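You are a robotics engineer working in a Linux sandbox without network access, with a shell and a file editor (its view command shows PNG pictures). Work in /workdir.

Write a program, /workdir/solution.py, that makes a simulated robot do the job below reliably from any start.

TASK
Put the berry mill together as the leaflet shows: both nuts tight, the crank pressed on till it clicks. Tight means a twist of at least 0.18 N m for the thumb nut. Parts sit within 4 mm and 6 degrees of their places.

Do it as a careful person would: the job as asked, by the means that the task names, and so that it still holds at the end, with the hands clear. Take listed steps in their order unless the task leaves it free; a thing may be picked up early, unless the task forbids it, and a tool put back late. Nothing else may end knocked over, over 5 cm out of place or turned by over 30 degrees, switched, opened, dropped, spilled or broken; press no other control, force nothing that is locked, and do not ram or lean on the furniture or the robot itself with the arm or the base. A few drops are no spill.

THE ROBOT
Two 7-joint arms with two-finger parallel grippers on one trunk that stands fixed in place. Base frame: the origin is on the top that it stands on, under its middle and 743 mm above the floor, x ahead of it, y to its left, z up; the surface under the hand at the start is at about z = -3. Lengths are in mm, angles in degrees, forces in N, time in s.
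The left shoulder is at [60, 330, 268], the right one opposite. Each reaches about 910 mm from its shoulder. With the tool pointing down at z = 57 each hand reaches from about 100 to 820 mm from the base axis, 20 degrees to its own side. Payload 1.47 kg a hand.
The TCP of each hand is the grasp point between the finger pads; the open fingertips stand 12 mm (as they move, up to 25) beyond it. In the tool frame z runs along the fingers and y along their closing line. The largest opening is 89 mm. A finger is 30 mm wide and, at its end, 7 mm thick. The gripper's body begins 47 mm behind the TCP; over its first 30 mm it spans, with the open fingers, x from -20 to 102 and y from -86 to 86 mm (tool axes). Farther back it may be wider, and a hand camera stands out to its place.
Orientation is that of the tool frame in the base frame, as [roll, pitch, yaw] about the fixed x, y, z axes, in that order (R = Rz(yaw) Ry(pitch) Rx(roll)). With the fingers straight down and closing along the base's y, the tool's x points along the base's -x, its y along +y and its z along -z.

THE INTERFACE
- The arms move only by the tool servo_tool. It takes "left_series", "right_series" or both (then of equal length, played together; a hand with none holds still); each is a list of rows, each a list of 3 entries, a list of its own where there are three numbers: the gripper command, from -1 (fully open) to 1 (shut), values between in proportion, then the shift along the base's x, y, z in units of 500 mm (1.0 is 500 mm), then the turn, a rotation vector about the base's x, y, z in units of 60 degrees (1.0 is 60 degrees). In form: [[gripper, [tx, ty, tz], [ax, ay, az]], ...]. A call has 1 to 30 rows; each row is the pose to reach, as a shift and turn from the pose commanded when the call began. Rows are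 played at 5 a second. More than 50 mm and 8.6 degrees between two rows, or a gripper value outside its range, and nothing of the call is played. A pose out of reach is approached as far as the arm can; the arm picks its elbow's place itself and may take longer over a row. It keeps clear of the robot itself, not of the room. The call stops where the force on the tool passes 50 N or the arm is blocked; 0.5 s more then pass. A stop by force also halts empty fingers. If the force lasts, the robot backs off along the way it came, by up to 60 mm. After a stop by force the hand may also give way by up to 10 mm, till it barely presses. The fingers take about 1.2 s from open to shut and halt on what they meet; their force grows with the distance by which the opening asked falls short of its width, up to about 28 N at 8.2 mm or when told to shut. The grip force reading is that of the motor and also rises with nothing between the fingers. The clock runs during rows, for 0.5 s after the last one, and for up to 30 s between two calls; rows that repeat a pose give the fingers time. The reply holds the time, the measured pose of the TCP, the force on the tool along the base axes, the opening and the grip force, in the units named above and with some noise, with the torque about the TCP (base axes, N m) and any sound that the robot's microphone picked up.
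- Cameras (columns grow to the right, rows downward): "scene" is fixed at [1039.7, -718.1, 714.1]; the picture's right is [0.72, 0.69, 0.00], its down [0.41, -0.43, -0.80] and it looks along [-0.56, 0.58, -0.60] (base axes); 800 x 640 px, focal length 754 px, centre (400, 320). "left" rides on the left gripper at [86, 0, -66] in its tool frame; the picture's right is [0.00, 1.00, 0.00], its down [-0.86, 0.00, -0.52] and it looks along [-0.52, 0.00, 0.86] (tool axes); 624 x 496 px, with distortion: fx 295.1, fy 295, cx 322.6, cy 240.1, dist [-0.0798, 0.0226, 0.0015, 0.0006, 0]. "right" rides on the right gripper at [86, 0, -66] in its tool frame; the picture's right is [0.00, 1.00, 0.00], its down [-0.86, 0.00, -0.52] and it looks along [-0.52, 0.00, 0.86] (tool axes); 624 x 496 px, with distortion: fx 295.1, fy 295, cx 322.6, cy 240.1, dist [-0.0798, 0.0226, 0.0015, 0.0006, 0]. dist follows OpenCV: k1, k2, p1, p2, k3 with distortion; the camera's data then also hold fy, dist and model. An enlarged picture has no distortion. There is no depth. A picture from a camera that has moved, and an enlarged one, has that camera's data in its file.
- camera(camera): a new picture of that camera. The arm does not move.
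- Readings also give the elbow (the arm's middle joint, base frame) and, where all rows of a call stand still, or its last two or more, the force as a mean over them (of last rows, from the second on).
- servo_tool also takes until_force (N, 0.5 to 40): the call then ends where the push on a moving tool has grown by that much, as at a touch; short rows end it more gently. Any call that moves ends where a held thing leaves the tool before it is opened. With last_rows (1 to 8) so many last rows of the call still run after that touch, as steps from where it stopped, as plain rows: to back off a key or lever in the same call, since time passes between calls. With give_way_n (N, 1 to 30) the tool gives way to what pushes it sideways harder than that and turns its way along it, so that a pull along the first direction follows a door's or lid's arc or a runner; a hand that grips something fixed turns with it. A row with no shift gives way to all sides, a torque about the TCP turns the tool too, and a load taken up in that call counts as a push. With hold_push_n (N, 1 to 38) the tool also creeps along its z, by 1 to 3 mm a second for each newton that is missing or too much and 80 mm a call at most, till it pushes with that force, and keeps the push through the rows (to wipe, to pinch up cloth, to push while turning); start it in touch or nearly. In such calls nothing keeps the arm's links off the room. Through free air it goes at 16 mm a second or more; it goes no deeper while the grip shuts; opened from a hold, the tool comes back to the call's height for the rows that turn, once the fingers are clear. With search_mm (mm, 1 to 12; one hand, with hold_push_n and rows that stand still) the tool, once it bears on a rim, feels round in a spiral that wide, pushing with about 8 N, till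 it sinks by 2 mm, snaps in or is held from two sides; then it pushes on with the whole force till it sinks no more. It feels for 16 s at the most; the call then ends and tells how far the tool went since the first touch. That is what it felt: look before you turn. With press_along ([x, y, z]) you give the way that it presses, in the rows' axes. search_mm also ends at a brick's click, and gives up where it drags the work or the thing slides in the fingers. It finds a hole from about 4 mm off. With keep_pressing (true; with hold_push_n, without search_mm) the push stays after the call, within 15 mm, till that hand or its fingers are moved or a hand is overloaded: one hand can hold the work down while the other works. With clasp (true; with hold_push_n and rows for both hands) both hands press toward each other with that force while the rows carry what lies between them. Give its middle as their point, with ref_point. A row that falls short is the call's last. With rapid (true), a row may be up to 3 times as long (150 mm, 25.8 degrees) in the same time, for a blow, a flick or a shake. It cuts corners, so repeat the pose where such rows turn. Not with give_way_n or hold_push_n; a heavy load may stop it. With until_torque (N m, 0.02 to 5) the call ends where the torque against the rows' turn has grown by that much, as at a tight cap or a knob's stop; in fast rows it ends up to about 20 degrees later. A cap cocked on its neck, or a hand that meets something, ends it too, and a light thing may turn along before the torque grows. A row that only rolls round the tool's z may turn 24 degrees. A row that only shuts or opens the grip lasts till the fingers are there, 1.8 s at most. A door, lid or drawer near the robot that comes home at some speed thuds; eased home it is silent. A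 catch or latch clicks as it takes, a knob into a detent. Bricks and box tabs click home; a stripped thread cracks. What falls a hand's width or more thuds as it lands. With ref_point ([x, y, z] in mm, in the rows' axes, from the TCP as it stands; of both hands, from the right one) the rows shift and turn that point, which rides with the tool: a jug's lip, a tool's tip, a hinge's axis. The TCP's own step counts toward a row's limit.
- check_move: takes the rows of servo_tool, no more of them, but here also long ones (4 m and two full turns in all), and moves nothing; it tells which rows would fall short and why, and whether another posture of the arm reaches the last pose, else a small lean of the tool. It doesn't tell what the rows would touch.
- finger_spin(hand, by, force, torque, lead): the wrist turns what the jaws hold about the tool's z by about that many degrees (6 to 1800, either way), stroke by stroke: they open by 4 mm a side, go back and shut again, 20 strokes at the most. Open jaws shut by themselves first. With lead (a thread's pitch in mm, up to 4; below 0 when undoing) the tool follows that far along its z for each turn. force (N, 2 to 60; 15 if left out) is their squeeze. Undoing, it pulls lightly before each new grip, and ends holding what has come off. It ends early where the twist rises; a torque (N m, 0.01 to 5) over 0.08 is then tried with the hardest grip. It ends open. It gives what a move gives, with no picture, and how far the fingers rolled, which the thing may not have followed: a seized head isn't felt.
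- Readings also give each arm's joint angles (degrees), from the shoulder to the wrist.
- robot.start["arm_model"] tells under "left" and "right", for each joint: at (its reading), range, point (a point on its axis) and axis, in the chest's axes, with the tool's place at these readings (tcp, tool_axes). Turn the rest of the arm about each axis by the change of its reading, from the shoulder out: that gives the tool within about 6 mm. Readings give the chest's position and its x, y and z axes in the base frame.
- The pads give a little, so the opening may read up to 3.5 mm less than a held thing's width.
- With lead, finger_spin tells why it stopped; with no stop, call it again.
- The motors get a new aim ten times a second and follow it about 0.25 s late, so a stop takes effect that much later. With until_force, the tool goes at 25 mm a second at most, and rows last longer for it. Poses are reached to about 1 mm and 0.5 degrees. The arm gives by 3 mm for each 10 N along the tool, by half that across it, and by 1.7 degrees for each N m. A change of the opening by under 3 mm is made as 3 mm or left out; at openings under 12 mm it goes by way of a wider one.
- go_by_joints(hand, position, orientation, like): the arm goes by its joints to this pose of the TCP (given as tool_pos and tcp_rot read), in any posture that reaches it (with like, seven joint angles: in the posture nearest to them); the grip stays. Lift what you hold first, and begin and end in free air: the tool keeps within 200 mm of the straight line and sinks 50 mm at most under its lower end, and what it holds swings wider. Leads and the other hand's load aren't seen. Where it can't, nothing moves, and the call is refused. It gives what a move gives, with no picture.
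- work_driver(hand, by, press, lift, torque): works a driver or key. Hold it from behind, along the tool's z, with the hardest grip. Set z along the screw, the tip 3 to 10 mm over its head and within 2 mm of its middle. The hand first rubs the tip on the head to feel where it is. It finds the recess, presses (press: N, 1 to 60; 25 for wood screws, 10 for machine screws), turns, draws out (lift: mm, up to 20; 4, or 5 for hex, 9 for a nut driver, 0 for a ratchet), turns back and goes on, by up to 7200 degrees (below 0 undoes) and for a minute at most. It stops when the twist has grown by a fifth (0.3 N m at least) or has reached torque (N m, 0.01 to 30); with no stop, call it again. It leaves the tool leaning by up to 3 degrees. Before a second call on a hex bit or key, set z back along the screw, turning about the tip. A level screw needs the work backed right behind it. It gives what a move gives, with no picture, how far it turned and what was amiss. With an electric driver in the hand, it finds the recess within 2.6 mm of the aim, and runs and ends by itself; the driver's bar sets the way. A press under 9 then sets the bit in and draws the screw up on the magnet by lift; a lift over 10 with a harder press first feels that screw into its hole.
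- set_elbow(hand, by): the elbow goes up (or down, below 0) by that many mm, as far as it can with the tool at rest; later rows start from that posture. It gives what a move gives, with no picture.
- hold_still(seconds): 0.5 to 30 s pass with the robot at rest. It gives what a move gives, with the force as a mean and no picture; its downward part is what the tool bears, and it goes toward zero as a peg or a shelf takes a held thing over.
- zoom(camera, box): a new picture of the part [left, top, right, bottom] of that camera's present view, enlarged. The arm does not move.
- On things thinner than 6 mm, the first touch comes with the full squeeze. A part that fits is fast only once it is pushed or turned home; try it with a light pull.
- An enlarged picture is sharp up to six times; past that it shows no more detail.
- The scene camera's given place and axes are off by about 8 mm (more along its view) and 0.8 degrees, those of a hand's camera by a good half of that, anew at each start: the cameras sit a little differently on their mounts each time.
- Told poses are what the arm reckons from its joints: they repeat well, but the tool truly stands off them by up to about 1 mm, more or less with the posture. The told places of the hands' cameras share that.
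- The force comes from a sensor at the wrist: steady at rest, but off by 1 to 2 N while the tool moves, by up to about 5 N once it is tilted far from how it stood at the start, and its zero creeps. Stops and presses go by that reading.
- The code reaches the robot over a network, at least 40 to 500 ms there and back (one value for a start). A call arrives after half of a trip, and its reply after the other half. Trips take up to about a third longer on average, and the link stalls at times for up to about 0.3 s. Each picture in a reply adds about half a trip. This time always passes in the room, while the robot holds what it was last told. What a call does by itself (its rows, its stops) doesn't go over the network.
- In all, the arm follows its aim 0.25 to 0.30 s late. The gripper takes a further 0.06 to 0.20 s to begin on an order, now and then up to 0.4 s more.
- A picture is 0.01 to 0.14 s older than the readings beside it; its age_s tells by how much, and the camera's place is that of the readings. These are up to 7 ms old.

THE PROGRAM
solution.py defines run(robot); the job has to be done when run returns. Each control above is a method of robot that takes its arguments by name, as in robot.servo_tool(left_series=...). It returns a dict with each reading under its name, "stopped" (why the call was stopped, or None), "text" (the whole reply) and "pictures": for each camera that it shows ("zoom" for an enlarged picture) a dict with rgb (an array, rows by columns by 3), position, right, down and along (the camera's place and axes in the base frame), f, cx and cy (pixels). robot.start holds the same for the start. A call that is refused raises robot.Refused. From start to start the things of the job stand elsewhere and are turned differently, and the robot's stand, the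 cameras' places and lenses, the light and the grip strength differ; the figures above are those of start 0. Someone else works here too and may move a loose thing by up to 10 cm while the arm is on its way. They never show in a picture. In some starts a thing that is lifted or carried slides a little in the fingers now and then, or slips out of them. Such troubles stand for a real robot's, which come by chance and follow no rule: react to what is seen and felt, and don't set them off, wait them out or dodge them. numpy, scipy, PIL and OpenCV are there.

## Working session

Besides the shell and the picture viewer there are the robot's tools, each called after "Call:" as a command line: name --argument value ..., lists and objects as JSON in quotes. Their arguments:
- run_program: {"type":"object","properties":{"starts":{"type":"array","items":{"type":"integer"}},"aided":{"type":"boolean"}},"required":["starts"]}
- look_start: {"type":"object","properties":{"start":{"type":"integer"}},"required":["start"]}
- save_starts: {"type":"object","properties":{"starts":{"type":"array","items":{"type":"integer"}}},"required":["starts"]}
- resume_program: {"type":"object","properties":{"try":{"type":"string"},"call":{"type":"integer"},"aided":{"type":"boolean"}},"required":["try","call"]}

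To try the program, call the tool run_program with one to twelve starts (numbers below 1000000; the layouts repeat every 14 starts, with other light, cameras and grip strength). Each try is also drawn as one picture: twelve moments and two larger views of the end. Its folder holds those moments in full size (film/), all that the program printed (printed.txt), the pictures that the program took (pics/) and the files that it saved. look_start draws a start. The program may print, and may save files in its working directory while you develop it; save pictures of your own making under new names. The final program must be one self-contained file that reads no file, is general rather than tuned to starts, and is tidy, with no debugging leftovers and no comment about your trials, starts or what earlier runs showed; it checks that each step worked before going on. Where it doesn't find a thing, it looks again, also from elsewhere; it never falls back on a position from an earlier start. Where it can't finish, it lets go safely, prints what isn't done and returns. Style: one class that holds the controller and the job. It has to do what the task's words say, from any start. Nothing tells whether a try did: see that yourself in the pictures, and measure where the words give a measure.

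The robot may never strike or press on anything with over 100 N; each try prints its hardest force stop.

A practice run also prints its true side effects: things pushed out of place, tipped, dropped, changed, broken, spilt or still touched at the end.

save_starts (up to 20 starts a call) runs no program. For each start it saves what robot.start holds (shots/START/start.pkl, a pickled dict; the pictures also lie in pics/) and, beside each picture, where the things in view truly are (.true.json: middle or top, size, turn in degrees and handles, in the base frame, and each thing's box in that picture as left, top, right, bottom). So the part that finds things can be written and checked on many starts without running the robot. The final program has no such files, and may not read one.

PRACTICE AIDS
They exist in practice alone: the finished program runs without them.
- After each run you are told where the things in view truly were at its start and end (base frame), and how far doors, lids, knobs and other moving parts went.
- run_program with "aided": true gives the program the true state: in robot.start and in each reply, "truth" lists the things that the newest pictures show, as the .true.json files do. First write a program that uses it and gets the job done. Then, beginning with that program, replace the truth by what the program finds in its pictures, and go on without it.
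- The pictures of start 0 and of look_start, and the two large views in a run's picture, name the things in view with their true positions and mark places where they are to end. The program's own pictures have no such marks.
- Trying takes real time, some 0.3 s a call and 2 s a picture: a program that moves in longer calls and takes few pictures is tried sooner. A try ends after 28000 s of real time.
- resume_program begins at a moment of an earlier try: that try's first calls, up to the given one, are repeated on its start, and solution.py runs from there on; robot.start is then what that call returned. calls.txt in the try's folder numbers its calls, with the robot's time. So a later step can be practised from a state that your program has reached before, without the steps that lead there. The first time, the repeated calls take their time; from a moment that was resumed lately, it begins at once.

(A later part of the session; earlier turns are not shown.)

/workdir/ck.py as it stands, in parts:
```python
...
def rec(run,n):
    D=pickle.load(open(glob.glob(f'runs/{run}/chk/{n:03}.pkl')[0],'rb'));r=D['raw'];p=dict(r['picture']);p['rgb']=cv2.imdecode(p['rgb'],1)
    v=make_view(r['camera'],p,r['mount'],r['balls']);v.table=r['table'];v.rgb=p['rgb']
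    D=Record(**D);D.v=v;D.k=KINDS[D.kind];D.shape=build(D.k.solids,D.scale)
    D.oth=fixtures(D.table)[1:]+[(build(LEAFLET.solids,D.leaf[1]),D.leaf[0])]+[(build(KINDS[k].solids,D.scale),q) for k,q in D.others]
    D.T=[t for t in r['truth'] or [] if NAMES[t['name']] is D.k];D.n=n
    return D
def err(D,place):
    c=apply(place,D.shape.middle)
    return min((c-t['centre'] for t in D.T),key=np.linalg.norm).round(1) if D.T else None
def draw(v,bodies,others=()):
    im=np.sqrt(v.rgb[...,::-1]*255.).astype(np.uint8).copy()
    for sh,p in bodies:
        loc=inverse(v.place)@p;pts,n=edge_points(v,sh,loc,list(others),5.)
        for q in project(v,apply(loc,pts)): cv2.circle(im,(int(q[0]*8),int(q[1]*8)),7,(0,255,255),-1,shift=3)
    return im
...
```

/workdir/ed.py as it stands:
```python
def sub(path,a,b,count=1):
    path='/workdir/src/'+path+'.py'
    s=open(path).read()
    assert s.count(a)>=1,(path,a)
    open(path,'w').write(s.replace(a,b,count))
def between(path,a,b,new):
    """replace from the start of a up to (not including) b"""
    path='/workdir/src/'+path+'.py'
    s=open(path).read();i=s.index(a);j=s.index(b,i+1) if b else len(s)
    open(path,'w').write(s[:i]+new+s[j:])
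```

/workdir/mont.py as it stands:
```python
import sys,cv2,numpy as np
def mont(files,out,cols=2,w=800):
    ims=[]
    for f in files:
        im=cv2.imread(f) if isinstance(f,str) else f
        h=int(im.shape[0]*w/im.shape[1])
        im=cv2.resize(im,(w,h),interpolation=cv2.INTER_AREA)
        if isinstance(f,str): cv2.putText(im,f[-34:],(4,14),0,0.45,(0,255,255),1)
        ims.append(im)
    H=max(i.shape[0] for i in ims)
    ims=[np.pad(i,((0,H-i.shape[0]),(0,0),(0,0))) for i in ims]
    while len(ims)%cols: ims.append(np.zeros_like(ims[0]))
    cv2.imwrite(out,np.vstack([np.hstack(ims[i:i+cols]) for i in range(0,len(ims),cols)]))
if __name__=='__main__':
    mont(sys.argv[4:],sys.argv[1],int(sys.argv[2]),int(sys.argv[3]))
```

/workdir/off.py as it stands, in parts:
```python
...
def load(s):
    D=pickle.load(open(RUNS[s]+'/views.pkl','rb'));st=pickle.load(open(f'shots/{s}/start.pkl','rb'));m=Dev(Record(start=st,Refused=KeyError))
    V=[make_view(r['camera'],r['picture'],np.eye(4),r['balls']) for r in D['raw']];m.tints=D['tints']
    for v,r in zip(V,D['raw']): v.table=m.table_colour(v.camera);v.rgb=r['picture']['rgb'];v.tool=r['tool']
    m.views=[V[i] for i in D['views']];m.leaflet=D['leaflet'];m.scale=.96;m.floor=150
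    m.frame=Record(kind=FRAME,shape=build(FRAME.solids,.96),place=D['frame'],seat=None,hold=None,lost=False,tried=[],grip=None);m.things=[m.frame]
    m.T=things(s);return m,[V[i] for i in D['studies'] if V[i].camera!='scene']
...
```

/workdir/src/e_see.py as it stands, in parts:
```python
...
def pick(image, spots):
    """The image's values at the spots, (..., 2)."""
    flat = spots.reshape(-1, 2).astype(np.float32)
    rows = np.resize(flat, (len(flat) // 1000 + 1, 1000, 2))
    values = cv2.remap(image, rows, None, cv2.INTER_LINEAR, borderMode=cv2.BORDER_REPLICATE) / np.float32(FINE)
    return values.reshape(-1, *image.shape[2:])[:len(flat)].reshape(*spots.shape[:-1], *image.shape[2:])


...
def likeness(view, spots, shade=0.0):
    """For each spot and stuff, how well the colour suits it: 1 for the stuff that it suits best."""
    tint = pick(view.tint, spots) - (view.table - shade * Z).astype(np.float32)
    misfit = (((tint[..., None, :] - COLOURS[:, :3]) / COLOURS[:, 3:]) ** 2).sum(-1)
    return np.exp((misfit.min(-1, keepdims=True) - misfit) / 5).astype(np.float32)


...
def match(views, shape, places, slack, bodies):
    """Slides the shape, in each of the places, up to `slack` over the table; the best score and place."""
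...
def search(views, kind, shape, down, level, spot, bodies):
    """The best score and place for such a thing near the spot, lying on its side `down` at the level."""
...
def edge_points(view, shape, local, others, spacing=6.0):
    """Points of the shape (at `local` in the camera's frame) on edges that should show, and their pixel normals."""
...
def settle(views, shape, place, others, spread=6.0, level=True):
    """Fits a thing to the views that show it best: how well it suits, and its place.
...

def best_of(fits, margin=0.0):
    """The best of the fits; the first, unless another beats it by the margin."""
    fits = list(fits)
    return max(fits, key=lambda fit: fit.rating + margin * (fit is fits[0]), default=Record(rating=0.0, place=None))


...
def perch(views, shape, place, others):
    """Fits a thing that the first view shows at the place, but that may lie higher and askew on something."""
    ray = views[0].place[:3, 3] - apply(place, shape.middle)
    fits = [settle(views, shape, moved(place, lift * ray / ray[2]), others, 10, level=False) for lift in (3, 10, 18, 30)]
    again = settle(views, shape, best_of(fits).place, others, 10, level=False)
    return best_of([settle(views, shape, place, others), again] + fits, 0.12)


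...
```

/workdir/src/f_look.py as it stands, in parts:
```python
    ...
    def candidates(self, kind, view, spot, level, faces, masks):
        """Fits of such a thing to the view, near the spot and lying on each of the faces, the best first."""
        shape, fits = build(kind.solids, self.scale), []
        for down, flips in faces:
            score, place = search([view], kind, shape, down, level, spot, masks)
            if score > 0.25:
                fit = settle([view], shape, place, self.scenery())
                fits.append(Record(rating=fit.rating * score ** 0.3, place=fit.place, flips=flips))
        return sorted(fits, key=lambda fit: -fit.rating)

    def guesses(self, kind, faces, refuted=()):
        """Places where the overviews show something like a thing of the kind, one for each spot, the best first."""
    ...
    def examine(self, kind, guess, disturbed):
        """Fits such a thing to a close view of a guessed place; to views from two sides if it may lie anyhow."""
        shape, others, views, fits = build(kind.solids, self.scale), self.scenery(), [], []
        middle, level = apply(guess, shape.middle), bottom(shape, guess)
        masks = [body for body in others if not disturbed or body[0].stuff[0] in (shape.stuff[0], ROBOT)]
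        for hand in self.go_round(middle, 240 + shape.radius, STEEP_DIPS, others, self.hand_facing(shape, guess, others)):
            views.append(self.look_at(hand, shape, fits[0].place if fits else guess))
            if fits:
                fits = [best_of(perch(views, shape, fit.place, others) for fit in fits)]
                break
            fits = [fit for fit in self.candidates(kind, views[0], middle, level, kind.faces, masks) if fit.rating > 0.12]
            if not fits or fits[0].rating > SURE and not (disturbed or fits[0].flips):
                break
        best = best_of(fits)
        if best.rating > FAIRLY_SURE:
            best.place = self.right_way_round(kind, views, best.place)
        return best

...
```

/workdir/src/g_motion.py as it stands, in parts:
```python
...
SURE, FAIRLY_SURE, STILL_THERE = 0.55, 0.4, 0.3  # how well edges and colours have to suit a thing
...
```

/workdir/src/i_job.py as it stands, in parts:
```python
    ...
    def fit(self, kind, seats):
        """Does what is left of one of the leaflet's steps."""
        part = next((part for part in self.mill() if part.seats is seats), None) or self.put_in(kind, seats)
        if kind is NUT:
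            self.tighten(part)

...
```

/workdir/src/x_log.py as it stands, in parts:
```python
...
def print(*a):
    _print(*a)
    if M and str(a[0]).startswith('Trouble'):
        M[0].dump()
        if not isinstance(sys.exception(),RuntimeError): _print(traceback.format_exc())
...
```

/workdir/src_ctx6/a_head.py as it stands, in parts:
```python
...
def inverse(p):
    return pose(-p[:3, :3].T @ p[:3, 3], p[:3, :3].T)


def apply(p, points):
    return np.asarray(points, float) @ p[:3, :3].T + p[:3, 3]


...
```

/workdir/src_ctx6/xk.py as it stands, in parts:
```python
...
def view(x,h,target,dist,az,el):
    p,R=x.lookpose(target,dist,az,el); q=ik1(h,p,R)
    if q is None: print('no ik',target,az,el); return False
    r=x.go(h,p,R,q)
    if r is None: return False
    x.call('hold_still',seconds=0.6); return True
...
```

```bash
cd /workdir && cat ck.py && cat src/x_log.py && cat src/x_chaos.py && cat lg.sh mk.sh
```

```text
exec(open('solution.py').read())
import sys,glob
from mont import mont
def rec(run,n):
    D=pickle.load(open(glob.glob(f'runs/{run}/chk/{n:03}.pkl')[0],'rb'));r=D['raw'];p=dict(r['picture']);p['rgb']=cv2.imdecode(p['rgb'],1)
    v=make_view(r['camera'],p,r['mount'],r['balls']);v.table=r['table'];v.rgb=p['rgb']
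    D=Record(**D);D.v=v;D.k=KINDS[D.kind];D.shape=build(D.k.solids,D.scale)
    D.oth=fixtures(D.table)[1:]+[(build(LEAFLET.solids,D.leaf[1]),D.leaf[0])]+[(build(KINDS[k].solids,D.scale),q) for k,q in D.others]
    D.T=[t for t in r['truth'] or [] if NAMES[t['name']] is D.k];D.n=n
    return D
def err(D,place):
    c=apply(place,D.shape.middle)
    return min((c-t['centre'] for t in D.T),key=np.linalg.norm).round(1) if D.T else None
def draw(v,bodies,others=()):
    im=np.sqrt(v.rgb[...,::-1]*255.).astype(np.uint8).copy()
    for sh,p in bodies:
        loc=inverse(v.place)@p;pts,n=edge_points(v,sh,loc,list(others),5.)
        for q in project(v,apply(loc,pts)): cv2.circle(im,(int(q[0]*8),int(q[1]*8)),7,(0,255,255),-1,shift=3)
    return im
if __name__=='__main__' and len(sys.argv)>2 and sys.argv[0]=='ck.py':
    ims=[]
    for n in sys.argv[2:]:
        D=rec(sys.argv[1],int(n.rstrip('br')));im=draw(D.v,[] if n[-1]=='r' else [(D.shape,D.before if n[-1]=='b' else D.after)],D.oth);cv2.putText(im,f'{n} {D.tag}',(4,20),0,.7,(255,255,0),2);ims.append(im)
    mont(ims,'v/a.png',2 if len(ims)<5 else 3,624 if len(ims)<5 else 450)
import traceback,resource,sys
class Log(Dev):
    T=None;nchk=0
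    def call(s,control,**k):
        s.ncall=getattr(s,'ncall',0)+1;t=time.time()
        if s.now['time_s']-getattr(s,'tstep',0)>900: s.tstep=s.now['time_s'];raise TimeoutError('step too long')
        try: r=MillBuilder.call(s,control,**k)
        except s.robot.Refused as e: print(s.ncall,'REFUSED',control,e,np.round(k.get('position',0)),np.round(k.get('like',0)));raise
        except RuntimeError: s.line(control,k,s.now);raise
        s.simt=getattr(s,'simt',0)+time.time()-t
        if control!='zoom': s.line(control,k,r)
        return r
    def line(s,control,k,r):
        h=k.get('hand') or ('left' if 'left_series' in k else 'right')
        print(' .',s.ncall,control[:5],{a[:7]:(np.round(b,1).tolist() if isinstance(b,list) else b) for a,b in k.items() if 'series' not in a and a not in('position','orientation','like','hand')} or '','STOP' if r['stopped'] else '',h[0],r[h+'_tool_pos'],'F',r[h+'_force'],'w',r[h+'_grip_width'],'q',np.round(r[h+'_joint angles']).astype(int).tolist(),'DEV%d'%np.abs(s.joints(h)-k['like']).max() if 'like' in k and np.abs(s.joints(h)-k['like']).max()>6 else '',[l.replace('; the commanded pose is now the measured one','') for l in r['text'].split('\n') if not l.startswith(('left','right','time','chest'))] or '')
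    def look(s,camera,*a):
        v=MillBuilder.look(s,camera,*a);p=dict(s.now['pictures']['zoom']);p['rgb']=cv2.imencode('.png',p['rgb'])[1]
        s.lastraw=dict(camera=camera,picture=p,mount=s.mounts[camera],balls=np.vstack([s.figure(h,loaded=False) for h in HANDS]),table=v.table,truth=s.now.get('truth'),tool={h:s.tool(h) for h in HANDS},width={h:s.width(h) for h in HANDS},call=s.ncall)
        v.raw=s.lastraw;return v
    def err(s,kind,place):
        c=apply(place,build(kind.solids,s.scale).middle);T=[t for t in s.lastraw['truth'] or [] if NAMES[t['name']] is kind]
        if not T: return f'at {c.round(1)}'
        t=min(T,key=lambda t:np.linalg.norm(c-t['centre']));ax=place[:3,0]
        dy=(bearing(ax)-t['yaw']+45)%90-45
        return f"err {(c-t['centre']).round(1)} yaw {dy:.1f} tilt {t['tilt']}"
    def keep(s,tag,kind,before,after,without=None,**more):
        os.makedirs('chk',exist_ok=True);s.nchk+=1
        pickle.dump(dict(tag=tag,raw=s.lastraw,kind=kind.name,before=before,after=after,scale=s.scale,table=s.table,leaf=(s.leaflet.place,s.leaflet.scale),others=[(t.kind.name,t.place) for t in s.things if t is not without and not t.lost],**more),open(f'chk/{s.nchk:03}.pkl','wb'));return f'#{s.nchk}'
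    def wrap(s,name,hand,thing,*a):
        b=thing.place;SC.clear();res='ok'
        try: return getattr(MillBuilder,name)(s,hand,*a)
        except RuntimeError as e: res='FAIL '+str(e);raise
        finally: print(name,s.keep(name,thing.kind,b,thing.place,thing,hand=hand),thing.kind.name,res,'moved %.1f %.1f'%apart(b,thing.place),'sup',np.round(SC.get('sup',[]),2).tolist()[-6:],'agr',np.round(SC.get('agr',[0])[-1],2),s.err(thing.kind,thing.place))
    def sight(s,h,t,sp): return s.wrap('sight',h,t,t,sp)
    def check_hold(s,h): return s.wrap('check_hold',h,s.load[h])
    def go_round(s,*a):
        for h in MillBuilder.go_round(s,*a):
            if getattr(s,'seating',None): t=s.seating;SC.clear()
            try: yield h
            finally:
                if getattr(s,'seating',None): print('seatview',s.keep('seat',t.kind,t.place,t.place,t),'lost',t.lost,s.off(t))
    def off(s,t): return gap(np.eye(4),inverse(s.frame.place@s.sized(t.seats[len(t.seats)//2]))@t.place).round(1)
    def check_seat(s,t,h=None):
        s.seating=t
        try: r=MillBuilder.check_seat(s,t,h)
        finally: s.seating=None
        print('check_seat',t.kind.name,'ok' if r else 'FAIL','sup',np.round(SC.get('sup',[]),2).tolist()[-6:],'off',s.off(t),s.err(t.kind,t.place));return r
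    def check_neighbours(s,h):
        SC.clear()
        try: MillBuilder.check_neighbours(s,h)
        finally: print('neigh',s.keep('neigh',FRAME,s.frame.place,s.frame.place),[round(float(a),2) for a,b in SC.get('agr',[]) if b>.8])
    def candidates(s,kind,view,spot,*a):
        r=MillBuilder.candidates(s,kind,view,spot,*a)
        if view not in s.views: print('close',s.keep('close',kind,pose(spot),r[0].place if r else pose(spot),level=a[0]),kind.name,[(round(float(x.rating),2),x.flips) for x in r[:4]],s.err(kind,r[0].place) if r else spot.round())
        return r
    def examine(s,kind,guess,d):
        r=MillBuilder.examine(s,kind,guess,d)
        if r.place is not None and (d or r.rating<SURE): print('examine',s.keep('exam',kind,guess,r.place),kind.name,'%.2f'%r.rating,s.err(kind,r.place),'up',r.place[2,:3].round(2),'bottom %.1f'%(bottom(build(kind.solids,s.scale),r.place)-s.table))
        return r
    def start_thread(s,h): r=MillBuilder.start_thread(s,h);print('thread',r);return r
    def stamp(s,*a): print('==',*a,'| call',getattr(s,'ncall',0),'t',s.now['time_s'],'real',int(time.time()-s.t0),'sim',int(getattr(s,'simt',0)),'cpu',int(time.process_time()),'MB',resource.getrusage(0).ru_maxrss//1024)
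    def dump(s):
        st={k:v for k,v in s.__dict__.items() if k not in('robot','now','views','lastraw','mishaps')};st['now']={k:v for k,v in s.now.items() if k!='pictures'}
        os.makedirs('st',exist_ok=True);Pk(open(f'st/{getattr(s,"ncall",0)}.pkl','wb')).dump((st,{c:{k:(v if k!='rgb' else np.zeros(v.shape[:2]+(0,))) for k,v in p.items()} for c,p in s.robot.start['pictures'].items()}))
    def persist(s,step,*a,**k):
        s.tstep=s.now['time_s']
        if step.__name__ not in('find_part','look_around'): s.stamp(step.__name__,a[0].name if a else '');s.dump()
        return MillBuilder.persist(s,step,*a,**k)
    def calibrate(s,*a):
        MillBuilder.calibrate(s,*a);print('calib table %.1f scale %.3f'%(s.table,s.scale),s.err(FRAME,s.frame.place),[(t['foot_top_z'][0],t['size'][0]/200) for t in s.lastraw['truth'] or [] if t['name']=='mill frame'])
    def begin(s,ways,**k):
        w=MillBuilder.begin(s,ways,**k);print('begin',w.hand,'cost %.1f'%w.cost,'open %.0f'%w.opening,'z',w.chain[-1][:3,2].round(2));return w
    def choose_site(s):
        r=MillBuilder.choose_site(s);print(f'SITE {s.frame.place[:2,3].round()},{bearing(s.frame.place[:3,0]):.0f}->'+(f'{r[:2,3].round()},{bearing(r[:3,0]):.0f}' if r is not None else 'none'));return r
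    def lay(s,w): print('LAY',w.path.places[-1][:3,3].round());MillBuilder.lay(s,w)
KINDS={k.name:k for k in [*NAMES.values(),FULL_CRADLE]}
class Pk(pickle.Pickler):
    def persistent_id(s,o):
        if o is Record: return ('R',)
        if type(o) is list:
            for i,(k,se) in enumerate(STEPS):
                if o is se: return ('s',i)
        if type(o) is Record:
            for k in KINDS.values():
                if o is k: return ('k',k.name)
                if o in k.pinches: return ('g',k.name,k.pinches.index(o))
class Un(pickle.Unpickler):
    def persistent_load(s,p): return Record if p[0]=='R' else STEPS[p[1]][1] if p[0]=='s' else KINDS[p[1]] if p[0]=='k' else KINDS[p[1]].pinches[p[2]]
SC={}
_refine,_agreement=refine,agreement
def refine(*a,**k):
    r=_refine(*a,**k);SC.setdefault('sup',[]).append(r[1]);return r
def agreement(*a,**k):
    r=_agreement(*a,**k);SC.setdefault('agr',[]).append(r);return r
_print=print;M=[]
def print(*a):
    _print(*a)
    if M and str(a[0]).startswith('Trouble'):
        M[0].dump()
        if not isinstance(sys.exception(),RuntimeError): _print(traceback.format_exc())
def run(robot):
    m=Log(robot);m.t0=time.time();M.append(m)
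    try: m.build_mill()
    except Exception: print(traceback.format_exc());builtins.print('CRASH')
    m.stamp('end')

class Log(Log):
    def tighten(s,nut): pass
    def press_crank(s): pass
    def check_hold(s,h):
        t=s.load[h]
        if not hasattr(t,'dropped'):
            t.dropped=1;rng=np.random.default_rng(int(abs(s.aim[h][0,3])*10));a=s.aim[h]
            most=6 if 'roller' in t.kind.name else 20 if t.kind in(PAN,HOPPER) else 35
            goal=a@nudge(np.r_[0,0,0,rng.uniform(-most,most,2),rng.uniform(-25,25)]);goal=moved(goal,np.r_[rng.uniform(-15,15,2),-rng.uniform(0,25)])
            if s.free_ways(h,[Record(chain=goal[None],opening=s.width(h)+8,cost=0.)],s.bodies()): s.glide(h,goal,until_force=8)
            print('CHAOS',t.kind.name);s.load[h]=None;s.set_grip(h,min(s.width(h)+10,89));s.glide(h,a);s.miss(t,'was dropped')
        return super().check_hold(h)
#!/bin/bash
# lg.sh RUN : short digest of each start's log
for d in $(ls -d runs/$1_start* | sort -t t -k3 -n); do echo "## $d"; grep -E "^(== end|Trouble|Giving|Not done|The mill|SITE|LAY|[A-Za-z]*Error|.*REFUSED)|FAIL" $d/dev.txt | grep -v "^sight.*FAIL" | uniq -c | sed 's/^ *1 //; s/^ *//' | cut -c1-${2:-130}; done
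#!/bin/bash
# mk.sh EXPERIMENT : builds a dev solution.py
cd /workdir/src; cat a_head.py b_solid.py c_parts.py d_arm.py $(ls e_see.py 2>/dev/null) g_motion.py f_look.py h_handle.py $(ls i_job.py 2>/dev/null) x_dev.py "$@" > ../solution.py
```

```bash
cd /workdir && export OMP_NUM_THREADS=1 OPENBLAS_NUM_THREADS=1 && grep -hE "^(close|examine)" runs/028_start{0,2,4,10}/dev.txt | grep pan | head -20; cat > t40.py <<'E'
exec(open('ck.py').read())
ims=[]
for run,n in (('028_start0',3),('028_start4',2),('028_start10',2)):
    D=rec(run,n);
    for down,fl in (D.k.faces[0],D.k.faces[2]):
        sc,p=search([D.v],D.k,D.shape,down,D.table,D.before[:3,3] if D.tag=='close' else apply(D.before,D.shape.middle),D.oth)
        f=settle([D.v],D.shape,p,D.oth);print(run,fl,round(sc,2),round(f.rating,2),err(D,f.place))
        ims.append(draw(D.v,[(D.shape,f.place)],D.oth))
mont(ims,'v/a.png',2,520)
E
python3 t40.py
```

```text
close #2 pan [(0.08, 2), (0.06, 2), (0.03, 1), (0.02, 0)] err [-960.6  477.3   24.8] yaw 7.2 tilt 0
close #3 pan [(0.77, 2), (0.67, 0), (0.19, 1), (0.17, 2)] err [ 0.3  0.8 -1.3] yaw -0.5 tilt 0
close #2 pan [(0.9, 2), (0.84, 0), (0.23, 1), (0.22, 2)] err [-0.6  1.4 -1.1] yaw 0.1 tilt 0
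close #13 pan [(0.88, 2), (0.81, 0), (0.29, 2), (0.27, 2)] err [ 0.2  0.8 -1.4] yaw -0.5 tilt 0
examine #14 pan 0.88 err [ 7.  25.7 -2. ] yaw -0.5 tilt 0 up [-0. -0. -1.] bottom -1.7
close #2 pan [(0.86, 2), (0.77, 0), (0.35, 1), (0.26, 2)] err [ 0.7  0.2 -1. ] yaw -0.2 tilt 0
close #2 pan [(0.69, 2), (0.66, 0), (0.16, 1), (0.15, 2)] err [-0.6 -0.5 -1.5] yaw 0.2 tilt 0
028_start0 0 0.83 0.71 [ 0.5  0.5 -1.3]
028_start0 2 0.83 0.83 [ 0.3  0.8 -1.2]
028_start4 0 0.86 0.81 [ 0.8  0.2 -0.9]
028_start4 2 0.88 0.89 [ 0.7  0.2 -0.9]
028_start10 0 0.73 0.73 [-0.5 -0.6 -1.4]
028_start10 2 0.73 0.76 [-0.6 -0.5 -1.5]
```

View /workdir/v/a.png

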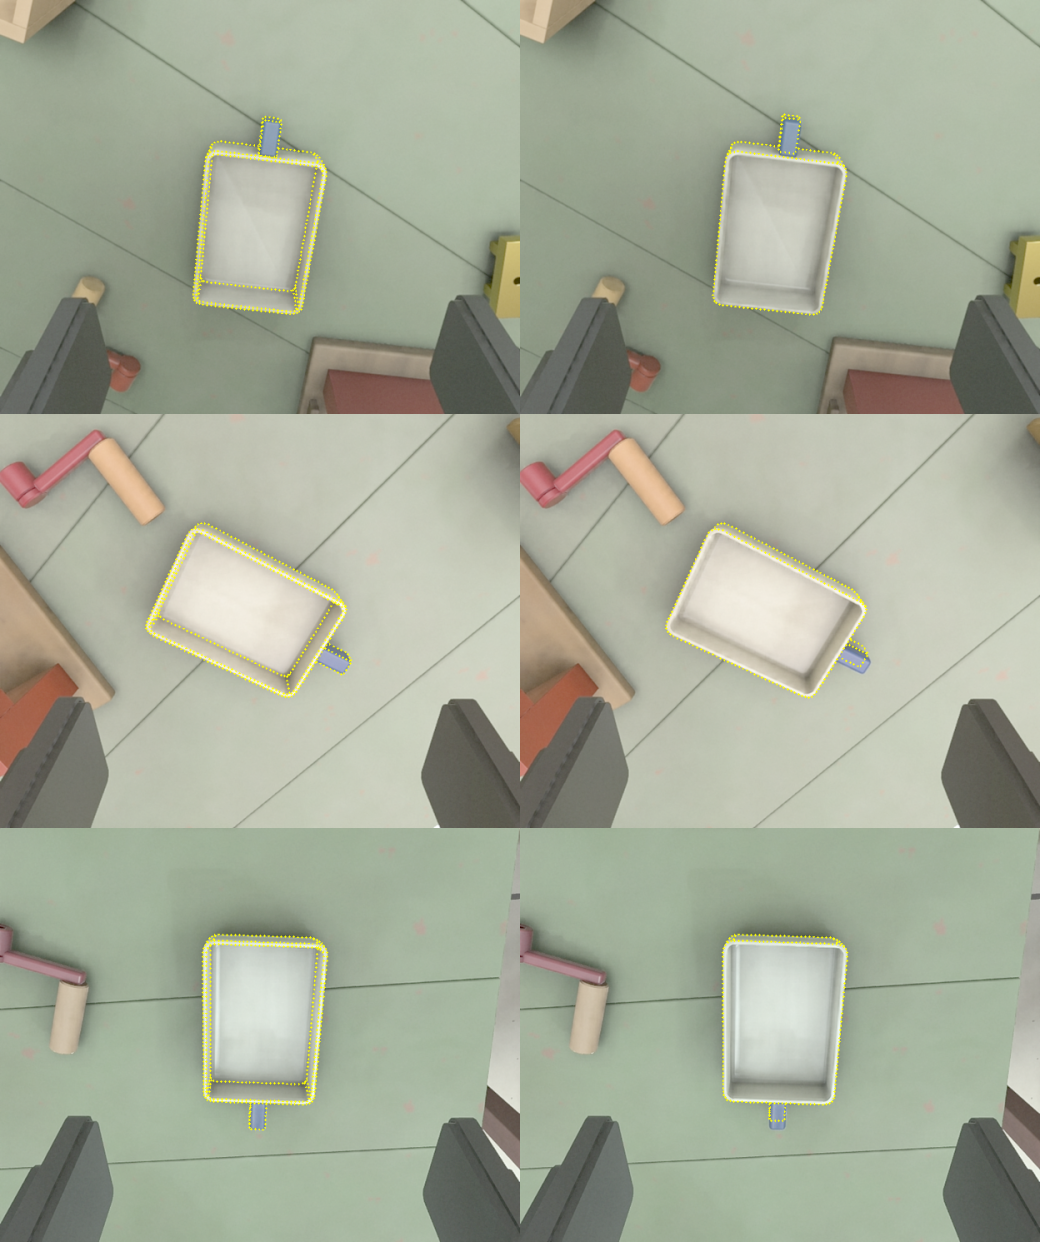

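```bash
cd /workdir && export OMP_NUM_THREADS=1 OPENBLAS_NUM_THREADS=1 && grep -E "^(close|examine)" runs/028_start{0,8,9,10,13}/dev.txt | grep -E " (nut|cap)" | cut -c10-150 | head -40; python3 - <<'E'
import glob,json,collections
c=collections.Counter()
for f in glob.glob('shots/*/pics/*scene*.true.json'):
    for t in json.load(open(f)) if isinstance(json.load(open(f)),list) else json.load(open(f)).get('things',[]):
        c[t['name'],t.get('tilt')]+=1
print(c)
E
```

```text
start0/dev.txt:close #6 cap [(0.93, 0), (0.35, 1), (0.35, 1), (0.25, 2)] err [ 1.   0.8 -0.8] yaw 0.2 tilt 0
start0/dev.txt:close #7 cap [(0.92, 0), (0.29, 1), (0.29, 1), (0.25, 2)] err [ 0.9  0.1 -0.8] yaw 0.4 tilt 0
start0/dev.txt:close #8 nut [(0.78, 0), (0.54, 2), (0.32, 1)] err [ 0.9  0.5 -1.3] yaw -2.3 tilt 0
start0/dev.txt:close #9 nut [(0.79, 0), (0.5, 2), (0.36, 1)] err [-0.1  0.9 -1.4] yaw -34.6 tilt 0
start8/dev.txt:close #5 cap [(0.92, 0), (0.37, 1), (0.36, 1), (0.25, 2)] err [-0.2  0.1 -0.7] yaw 0.1 tilt 0
start8/dev.txt:close #6 cap [(0.79, 0), (0.38, 1), (0.37, 1), (0.2, 2)] err [ 0.3 -0.6 -0.9] yaw 0.0 tilt 0
start8/dev.txt:close #7 nut [(0.74, 0), (0.53, 2), (0.44, 1)] err [ 0.1  0.1 -0.3] yaw -23.1 tilt 0
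start8/dev.txt:close #8 nut [(0.78, 0), (0.48, 2), (0.42, 1)] err [-0.2 -0.1 -0.3] yaw -20.8 tilt 0
start8/dev.txt:close #55 cap [(0.79, 1), (0.79, 1), (0.43, 0), (0.37, 2)] err [-0.7  0.5 -0.3] yaw 21.8 tilt 90
start8/dev.txt:examine #56 cap 0.85 err [-0.6  0.5  0.3] yaw 34.1 tilt 90 up [-1. -0. -0.] bottom 0.7
start9/dev.txt:close #5 cap [(0.87, 0), (0.38, 1), (0.38, 1), (0.31, 2)] err [ 0.2 -0.7 -0.7] yaw -0.2 tilt 0
start9/dev.txt:close #6 cap [(0.92, 0), (0.47, 1), (0.47, 1), (0.4, 2)] err [ 0.6 -0.6 -0.8] yaw -0.4 tilt 0
start9/dev.txt:close #7 nut [(0.79, 0), (0.53, 2), (0.42, 1)] err [ 0.2 -0.3 -1.2] yaw 2.9 tilt 0
start9/dev.txt:close #8 nut [(0.79, 0), (0.57, 2), (0.4, 1)] err [ 0.5 -0.  -1.2] yaw 8.5 tilt 0
start9/dev.txt:close #80 cap [(0.89, 0), (0.38, 1), (0.38, 2), (0.38, 1)] err [-0.4 -0.6 -0.6] yaw 0.3 tilt 0
start9/dev.txt:examine #81 cap 0.94 err [-0.4 -0.2 -0.8] yaw 0.2 tilt 0 up [0. 0. 1.] bottom -0.0
start9/dev.txt:close #120 nut [(0.78, 0), (0.74, 2), (0.52, 1)] err [ 0.3 -1.5 -1.3] yaw -42.5 tilt 180
start9/dev.txt:examine #121 nut 0.73 err [-0.2 -0.1 -1.9] yaw -36.8 tilt 180 up [ 0. -0. -1.] bottom -0.7
start10/dev.txt:close #5 cap [(0.85, 0), (0.33, 1), (0.33, 1), (0.29, 2)] err [-0.2  0.2 -1.1] yaw 0.0 tilt 0
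start10/dev.txt:close #6 cap [(0.92, 0), (0.4, 2), (0.39, 1), (0.38, 1)] err [-0.8  0.4 -1.1] yaw -0.1 tilt 0
start10/dev.txt:close #7 nut [(0.69, 0), (0.49, 2), (0.29, 1)] err [ 0.3  0.6 -1.5] yaw -28.4 tilt 0
start10/dev.txt:close #8 nut [(0.68, 0), (0.49, 2), (0.3, 1)] err [ 0.  -0.4 -1.5] yaw -26.3 tilt 0
start13/dev.txt:close #5 cap [(0.93, 0), (0.32, 1), (0.32, 1), (0.27, 2)] err [1.  0.1 0.1] yaw -0.5 tilt 0
start13/dev.txt:close #6 cap [(0.84, 0), (0.46, 2), (0.39, 1), (0.39, 1)] err [ 0.8 -0.2  0.2] yaw -0.2 tilt 0
start13/dev.txt:close #7 nut [(0.79, 0), (0.5, 2), (0.43, 1)] err [1.4 0.  0.3] yaw -27.9 tilt 0
start13/dev.txt:close #8 nut [(0.79, 0), (0.5, 2), (0.38, 1)] err [ 0.3 -0.   0.4] yaw -34.5 tilt 0
Counter({('thumb nut', 0): 68, ('bearing cap', 0): 66, ('mill frame', 0): 34, ('long-shafted roller', 90): 34, ('short-shafted roller', 90): 34, ('wooden hopper', 0): 34, ('crank', 90): 34, ('juice pan', 0): 33, ('leaflet', 0): 33, ('roller cradle', 0): 30})
```

```bash
cd /workdir && export OMP_NUM_THREADS=1 OPENBLAS_NUM_THREADS=1 PYTHONPATH=/workdir && cp -r src src_ctx7 && python3 - <<'E'
from ed import *
sub('src/e_see.py','''def best_of(fits, margin=0.0):''','''def by_evidence(views, shape, fits):
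    """Fits of a thing on its different faces, the likeliest first: more edges at stake weigh more."""
    def evidence(fit):
        edges = sum(len(edge_points(view, shape, inverse(view.place) @ fit.place, ())[0]) for view in views)
        return fit.rating * edges ** 0.35

    return sorted(fits, key=evidence, reverse=True)


def best_of(fits, margin=0.0):''')
sub('src/f_look.py','''        return sorted(fits, key=lambda fit: -fit.rating)

    def guesses''','''        return by_evidence([view], shape, fits)

    def guesses''')
sub('src/f_look.py','''                fits = [best_of(perch(views, shape, fit.place, others) for fit in fits)]
''','''                fits = by_evidence(views, shape, [perch(views, shape, fit.place, others) for fit in fits])
''')
sub('src/f_look.py','''        best = best_of(fits)
        if best.rating > FAIRLY''','''        best = best_of(fits[:1])
        if best.rating > FAIRLY''')
E
./mk.sh x_log.py; cat > t41.py <<'E'
exec(open('ck.py').read())
import re
for run in sorted(glob.glob('runs/028_start*')):
    for l in open(run+'/dev.txt'):
        m=re.match(r'close #(\d+) (pan|nut|hopper|cap)',l)
        if not m: continue
        D=rec(run[5:],int(m[1]));out=[]
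        for down,fl in D.k.faces:
            sc,p=search([D.v],D.k,D.shape,down,D.level,D.before[:3,3],D.oth)
            if sc<.25: continue
            f=settle([D.v],D.shape,p,D.oth);n=len(edge_points(D.v,D.shape,inverse(D.v.place)@f.place,())[0])
            out.append((round(f.rating*sc**.3*n**.35,1),fl,n))
        out.sort(reverse=True)
        if out: print(run[9:],m[1],m[2],[(float(a),b,c) for a,b,c in out[:3]],[t['tilt'] for t in D.T])
E
python3 t41.py | sort -k3,3 -s | awk 'NR%1==0' | cut -c1-110
```

```text
Traceback (most recent call last):
  File "<stdin>", line 2, in <module>
  File "/workdir/ed.py", line 3, in sub
    s=open(path).read()
      ~~~~^^^^^^
FileNotFoundError: [Errno 2] No such file or directory: '/workdir/src/src/e_see.py.py'
Traceback (most recent call last):
  File "/workdir/t41.py", line 1, in <module>
    exec(open('ck.py').read())
    ~~~~^^^^^^^^^^^^^^^^^^^^^^
  File "<string>", line 1, in <module>
  File "<string>", line 9, in <module>
ModuleNotFoundError: No module named 'cv2'
```

```bash
cd /workdir && export OMP_NUM_THREADS=1 OPENBLAS_NUM_THREADS=1 && python3 - <<'E'
from ed import *
sub('e_see','''def best_of(fits, margin=0.0):''','''def by_evidence(views, shape, fits):
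    """Fits of a thing on its different faces, the likeliest first: more edges at stake weigh more."""
    def evidence(fit):
        edges = sum(len(edge_points(view, shape, inverse(view.place) @ fit.place, ())[0]) for view in views)
        return fit.rating * edges ** 0.35

    return sorted(fits, key=evidence, reverse=True)


def best_of(fits, margin=0.0):''')
sub('f_look','''        return sorted(fits, key=lambda fit: -fit.rating)

    def guesses''','''        return by_evidence([view], shape, fits)

    def guesses''')
sub('f_look','''                fits = [best_of(perch(views, shape, fit.place, others) for fit in fits)]
''','''                fits = by_evidence(views, shape, [perch(views, shape, fit.place, others) for fit in fits])
''')
sub('f_look','''        best = best_of(fits)
        if best.rating > FAIRLY''','''        best = best_of(fits[:1])
        if best.rating > FAIRLY''')
E
./mk.sh x_log.py; python3 t41.py | sort -k3,3 -s > t41.out; grep -E "pan|hopper" t41.out | cut -c1-110; grep -E "nut" t41.out | tail -9; grep cap t41.out | tail -7
```

```text
start0 1 hopper [(6.8, 0, 370), (2.7, 2, 350), (2.1, 1, 326)] [0]
start10 1 hopper [(6.5, 0, 380), (1.4, 2, 316), (0.9, 1, 128)] [0]
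start13 1 hopper [(6.6, 0, 314), (2.1, 1, 346), (1.8, 2, 295)] [0]
start2 1 hopper [(6.8, 0, 401), (2.2, 2, 353), (1.8, 1, 156)] [0]
start4 1 hopper [(4.8, 0, 390), (1.3, 2, 325), (0.7, 1, 326)] [0]
start8 1 hopper [(4.3, 0, 326), (1.8, 1, 298), (1.1, 2, 331)] [0]
start8 105 hopper [(5.4, 0, 341), (2.1, 2, 311), (1.4, 1, 326)] [0]
start8 111 hopper [(5.4, 0, 347), (2.1, 2, 312), (1.4, 1, 311)] [0]
start8 117 hopper [(5.3, 0, 341), (1.9, 2, 309), (1.6, 1, 329)] [0]
start8 123 hopper [(5.1, 0, 342), (2.0, 2, 307), (1.7, 1, 330)] [0]
start8 129 hopper [(5.3, 0, 341), (2.0, 2, 308), (1.4, 1, 328)] [0]
start8 135 hopper [(5.3, 0, 350), (1.7, 1, 329), (1.5, 2, 320)] [0]
start8 141 hopper [(5.3, 0, 342), (2.1, 2, 309), (1.6, 1, 329)] [0]
start8 147 hopper [(5.5, 0, 342), (2.0, 2, 311), (1.6, 1, 311)] [0]
start8 153 hopper [(5.4, 0, 343), (1.6, 1, 330), (1.4, 2, 318)] [0]
start9 1 hopper [(6.6, 0, 394), (2.4, 2, 356), (1.2, 1, 199)] [0]
start0 2 pan [(0.0, 2, 210), (0.0, 2, 205), (0.0, 2, 173)] [0]
start0 3 pan [(5.3, 0, 374), (4.7, 2, 178), (1.4, 1, 292)] [0]
start10 2 pan [(5.3, 0, 368), (4.1, 2, 162), (1.3, 1, 375)] [0]
start13 2 pan [(6.5, 0, 383), (3.9, 2, 164), (2.2, 2, 290)] [0]
start2 2 pan [(6.7, 0, 371), (5.4, 2, 162), (1.8, 1, 389)] [0]
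start2 13 pan [(6.3, 0, 353), (5.1, 2, 153), (2.0, 2, 254)] [0]
start4 2 pan [(6.1, 0, 367), (5.3, 2, 179), (2.8, 1, 387)] [0]
start8 2 pan [(5.4, 0, 373), (4.4, 2, 159), (1.7, 2, 373)] [0]
start9 2 pan [(6.5, 0, 364), (5.0, 2, 167), (1.6, 2, 374)] [0]
start2 7 nut [(3.9, 0, 95), (3.1, 2, 121), (2.1, 1, 90)] [0, 0]
start2 8 nut [(3.2, 0, 93), (2.5, 2, 121), (1.8, 1, 89)] [0, 0]
start4 7 nut [(4.1, 0, 96), (4.0, 2, 95), (1.5, 1, 78)] [0, 0]
start4 8 nut [(3.6, 0, 99), (2.7, 2, 125), (2.3, 1, 86)] [0, 0]
start8 7 nut [(3.4, 0, 79), (2.7, 2, 105), (2.1, 1, 82)] [0, 0]
start8 8 nut [(3.6, 0, 79), (2.5, 2, 107), (2.0, 1, 82)] [0, 0]
start9 7 nut [(3.7, 0, 81), (2.8, 2, 115), (2.3, 1, 126)] [0, 0]
start9 8 nut [(3.6, 0, 77), (2.9, 2, 104), (1.9, 1, 84)] [0, 0]
start9 120 nut [(3.8, 2, 110), (3.6, 0, 79), (2.4, 1, 83)] [180, 0]
start4 6 cap [(5.3, 0, 158), (2.5, 1, 188), (2.5, 1, 188)] [0, 0]
start8 5 cap [(4.7, 0, 105), (2.2, 1, 155), (2.1, 1, 155)] [0, 0]
start8 6 cap [(4.6, 0, 151), (2.3, 1, 175), (2.3, 1, 175)] [0, 0]
start8 55 cap [(4.8, 1, 173), (4.8, 1, 173), (2.5, 0, 151)] [0, 90]
start9 5 cap [(5.0, 0, 151), (2.3, 1, 176), (2.3, 1, 176)] [0, 0]
start9 6 cap [(5.3, 0, 151), (3.0, 1, 207), (3.0, 1, 207)] [0, 0]
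start9 80 cap [(5.1, 0, 149), (2.5, 2, 207), (2.4, 1, 179)] [0, 0]
```

```bash
cd /workdir && export OMP_NUM_THREADS=1 OPENBLAS_NUM_THREADS=1 && python3 - <<'E'
from ed import *
between('e_see','''    def evidence(fit):''','''def best_of(''','''    for fit in fits:
        edges = sum(len(edge_points(view, shape, inverse(view.place) @ fit.place, ())[0]) for view in views)
        fit.evidence = fit.rating * edges ** 0.35
    return sorted(fits, key=lambda fit: -fit.evidence)


''')
sub('f_look','''            if not fits or fits[0].rating > SURE and not (disturbed or fits[0].flips):
''','''            doubt = disturbed or any(fit.flips and fit.evidence > 0.9 * fits[0].evidence for fit in fits)
            if not fits or fits[0].rating > SURE and not doubt:
''')
E
grep -n -A10 "^def by_evidence" src/e_see.py; ./mk.sh x_log.py; grep -E "^sight #(102|103|104|110) " runs/028_start8/dev.txt; python3 ck.py 028_start8 1 102r 103r 104
```

```text
362:def by_evidence(views, shape, fits):
363-    """Fits of a thing on its different faces, the likeliest first: more edges at stake weigh more."""
364-    for fit in fits:
365-        edges = sum(len(edge_points(view, shape, inverse(view.place) @ fit.place, ())[0]) for view in views)
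366-        fit.evidence = fit.rating * edges ** 0.35
367-    return sorted(fits, key=lambda fit: -fit.evidence)
368-
369-
370-def best_of(fits, margin=0.0):
371-    """The best of the fits; the first, unless another beats it by the margin."""
372-    fits = list(fits)
sight #102 hopper ok moved 1.1 0.3 sup [0.96, 0.96, 0.97, 0.97, 0.97, 0.97] agr [0.59 1.  ] err [0.6 0.3 0.4] yaw -0.4 tilt 0
sight #103 hopper ok moved 0.9 0.4 sup [0.73, 0.69, 0.59, 0.53, 0.68, 0.78] agr [0.4  0.99] err [0.5 0.4 1.2] yaw -0.2 tilt 0
sight #104 hopper FAIL the hopper is not where it was moved 0.7 0.0 sup [0.62, 0.64, 0.6, 0.54, 0.62, 0.52] agr [0.17 0.94] err [0.5 0.4 0.5] yaw -0.2 tilt 0
sight #110 hopper FAIL the hopper is not where it was moved 0.7 0.0 sup [0.65, 0.65, 0.67, 0.57, 0.67, 0.59] agr [0.16 0.94] err [0.1 0.2 0.5] yaw -0.4 tilt 0
```

View /workdir/v/a.png

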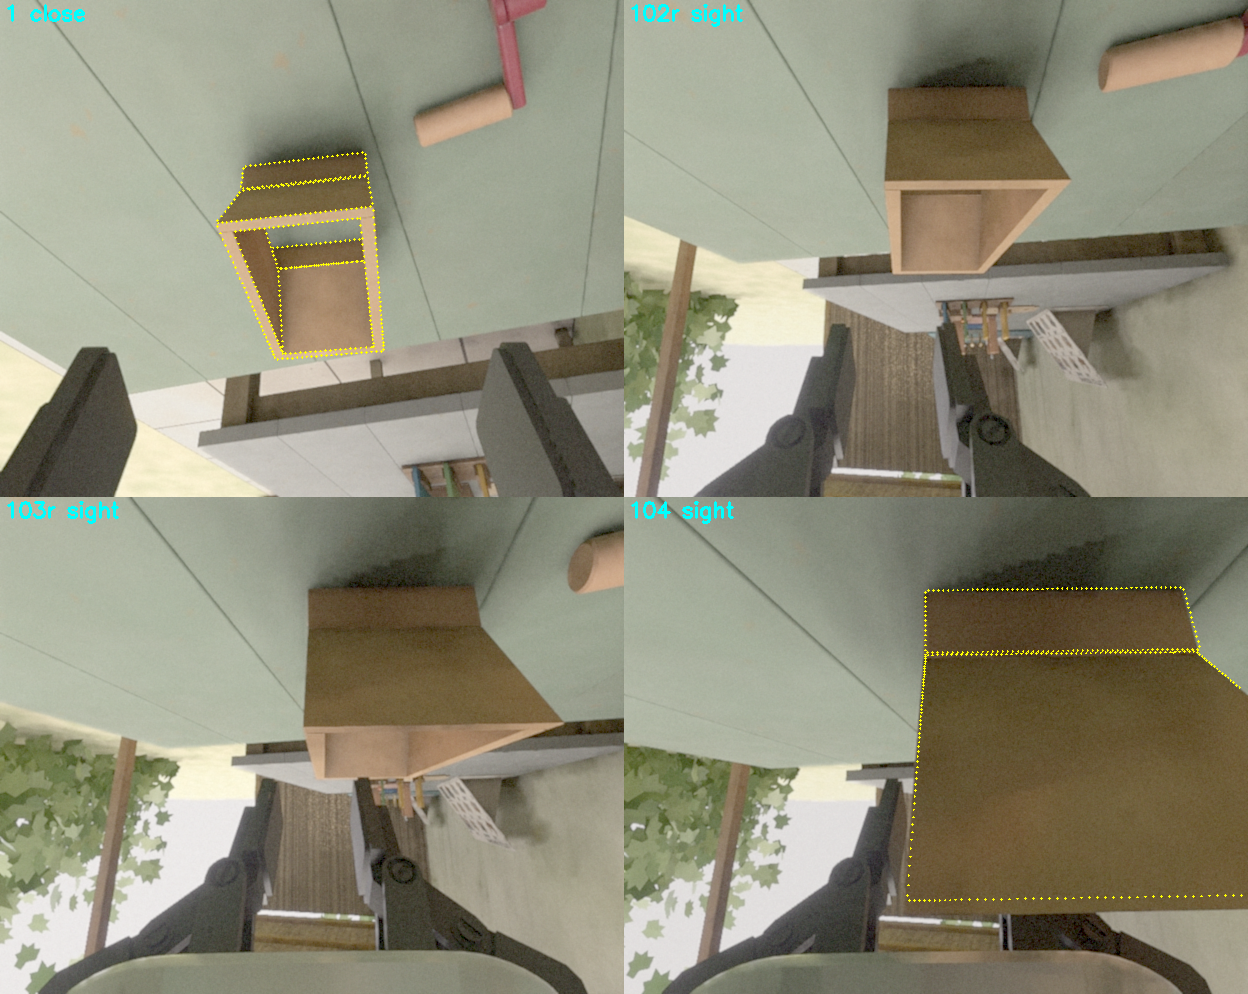

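```bash
cd /workdir && export OMP_NUM_THREADS=1 OPENBLAS_NUM_THREADS=1 && grep -n "STILL_THERE\b.*=\|SURE.*=" src/*.py | head -3; python3 - <<'E'
exec(open('ck.py').read())
D=rec('028_start8',104)
for p in [(450,300),(450,200),(450,120),(400,330)]:
    s=np.array([p],float);print((pick(D.v.tint,s)-D.v.table).round(2),likeness(D.v,s).round(2),likeness(D.v,s,.8).round(2))
E
for k in sight check_hold; do grep -hE "^$k " runs/02[5-8]_start*/dev.txt | grep " ok " | sed -E 's/^[a-z_]+ #[0-9]+ ([a-z ]+) ok.*agr \[([0-9.]+) +([0-9.]+) *\].*/\1;\2;\3/' | awk -F';' '$3>0.2{n[$1]++; if($2<0.5)l[$1]++; if($2<.35)m[$1]++} END{for(k in n)printf "%s %d <.5:%d <.35:%d | ",k,n[k],l[k],m[k]; print ""}'; done; grep -hE "^(sight|check_hold) .*FAIL" runs/02[5-8]_start*/dev.txt | grep -v "hopper is not where" | cut -c1-190 | head -20
```

```text
src/g_motion.py:12:SURE, FAIRLY_SURE, STILL_THERE = 0.55, 0.4, 0.3  # how well edges and colours have to suit a thing
[[ 0.35 -0.52 -1.17]] [[0.   0.29 0.09 1.   0.   0.   0.   0.   0.   0.  ]] [[0.   0.13 0.19 1.   0.   0.   0.   0.   0.   0.  ]]
[[ 0.35 -0.54 -1.51]] [[0.   0.42 0.04 1.   0.   0.   0.   0.   0.   0.  ]] [[0.   0.17 0.12 1.   0.   0.   0.   0.   0.   0.  ]]
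[[ 0.45 -0.46 -1.62]] [[0.   1.   0.05 0.66 0.   0.   0.   0.   0.   0.  ]] [[0.   0.6  0.22 1.   0.   0.   0.   0.   0.   0.  ]]
[[ 0.44 -0.52 -1.15]] [[0.   0.68 0.08 1.   0.   0.   0.   0.   0.   0.  ]] [[0.   0.3  0.17 1.   0.   0.   0.   0.   0.   0.  ]]
pan 72 <.5:0 <.35:0 | cap 89 <.5:0 <.35:0 | hopper 51 <.5:10 <.35:0 | nut 205 <.5:0 <.35:0 | long roller 44 <.5:0 <.35:0 | frame 222 <.5:0 <.35:0 | short roller 80 <.5:0 <.35:0 | crank 31 <.5:0 <.35:0 | 
pan 48 <.5:0 <.35:0 | cap 76 <.5:0 <.35:0 | hopper 32 <.5:0 <.35:0 | nut 89 <.5:0 <.35:0 | long roller 42 <.5:0 <.35:0 | short roller 78 <.5:0 <.35:0 | crank 30 <.5:0 <.35:0 | 
sight #12 pan FAIL the pan is not where it was moved 0.0 0.0 sup [0.36, 0.23, 0.09, 0.08, 0.12, 0.36] agr [0.26 0.59] err [-86.1  29.3  -1.9] yaw 0.3 tilt 0
sight #79 cap FAIL the cap is not where it was moved 0.6 0.0 sup [0.0, 0.0, 0.06, 0.09, 0.0, 0.0] agr [0.03 1.  ] err [-67.4 -56.4  -0.7] yaw 1.9 tilt 0
```

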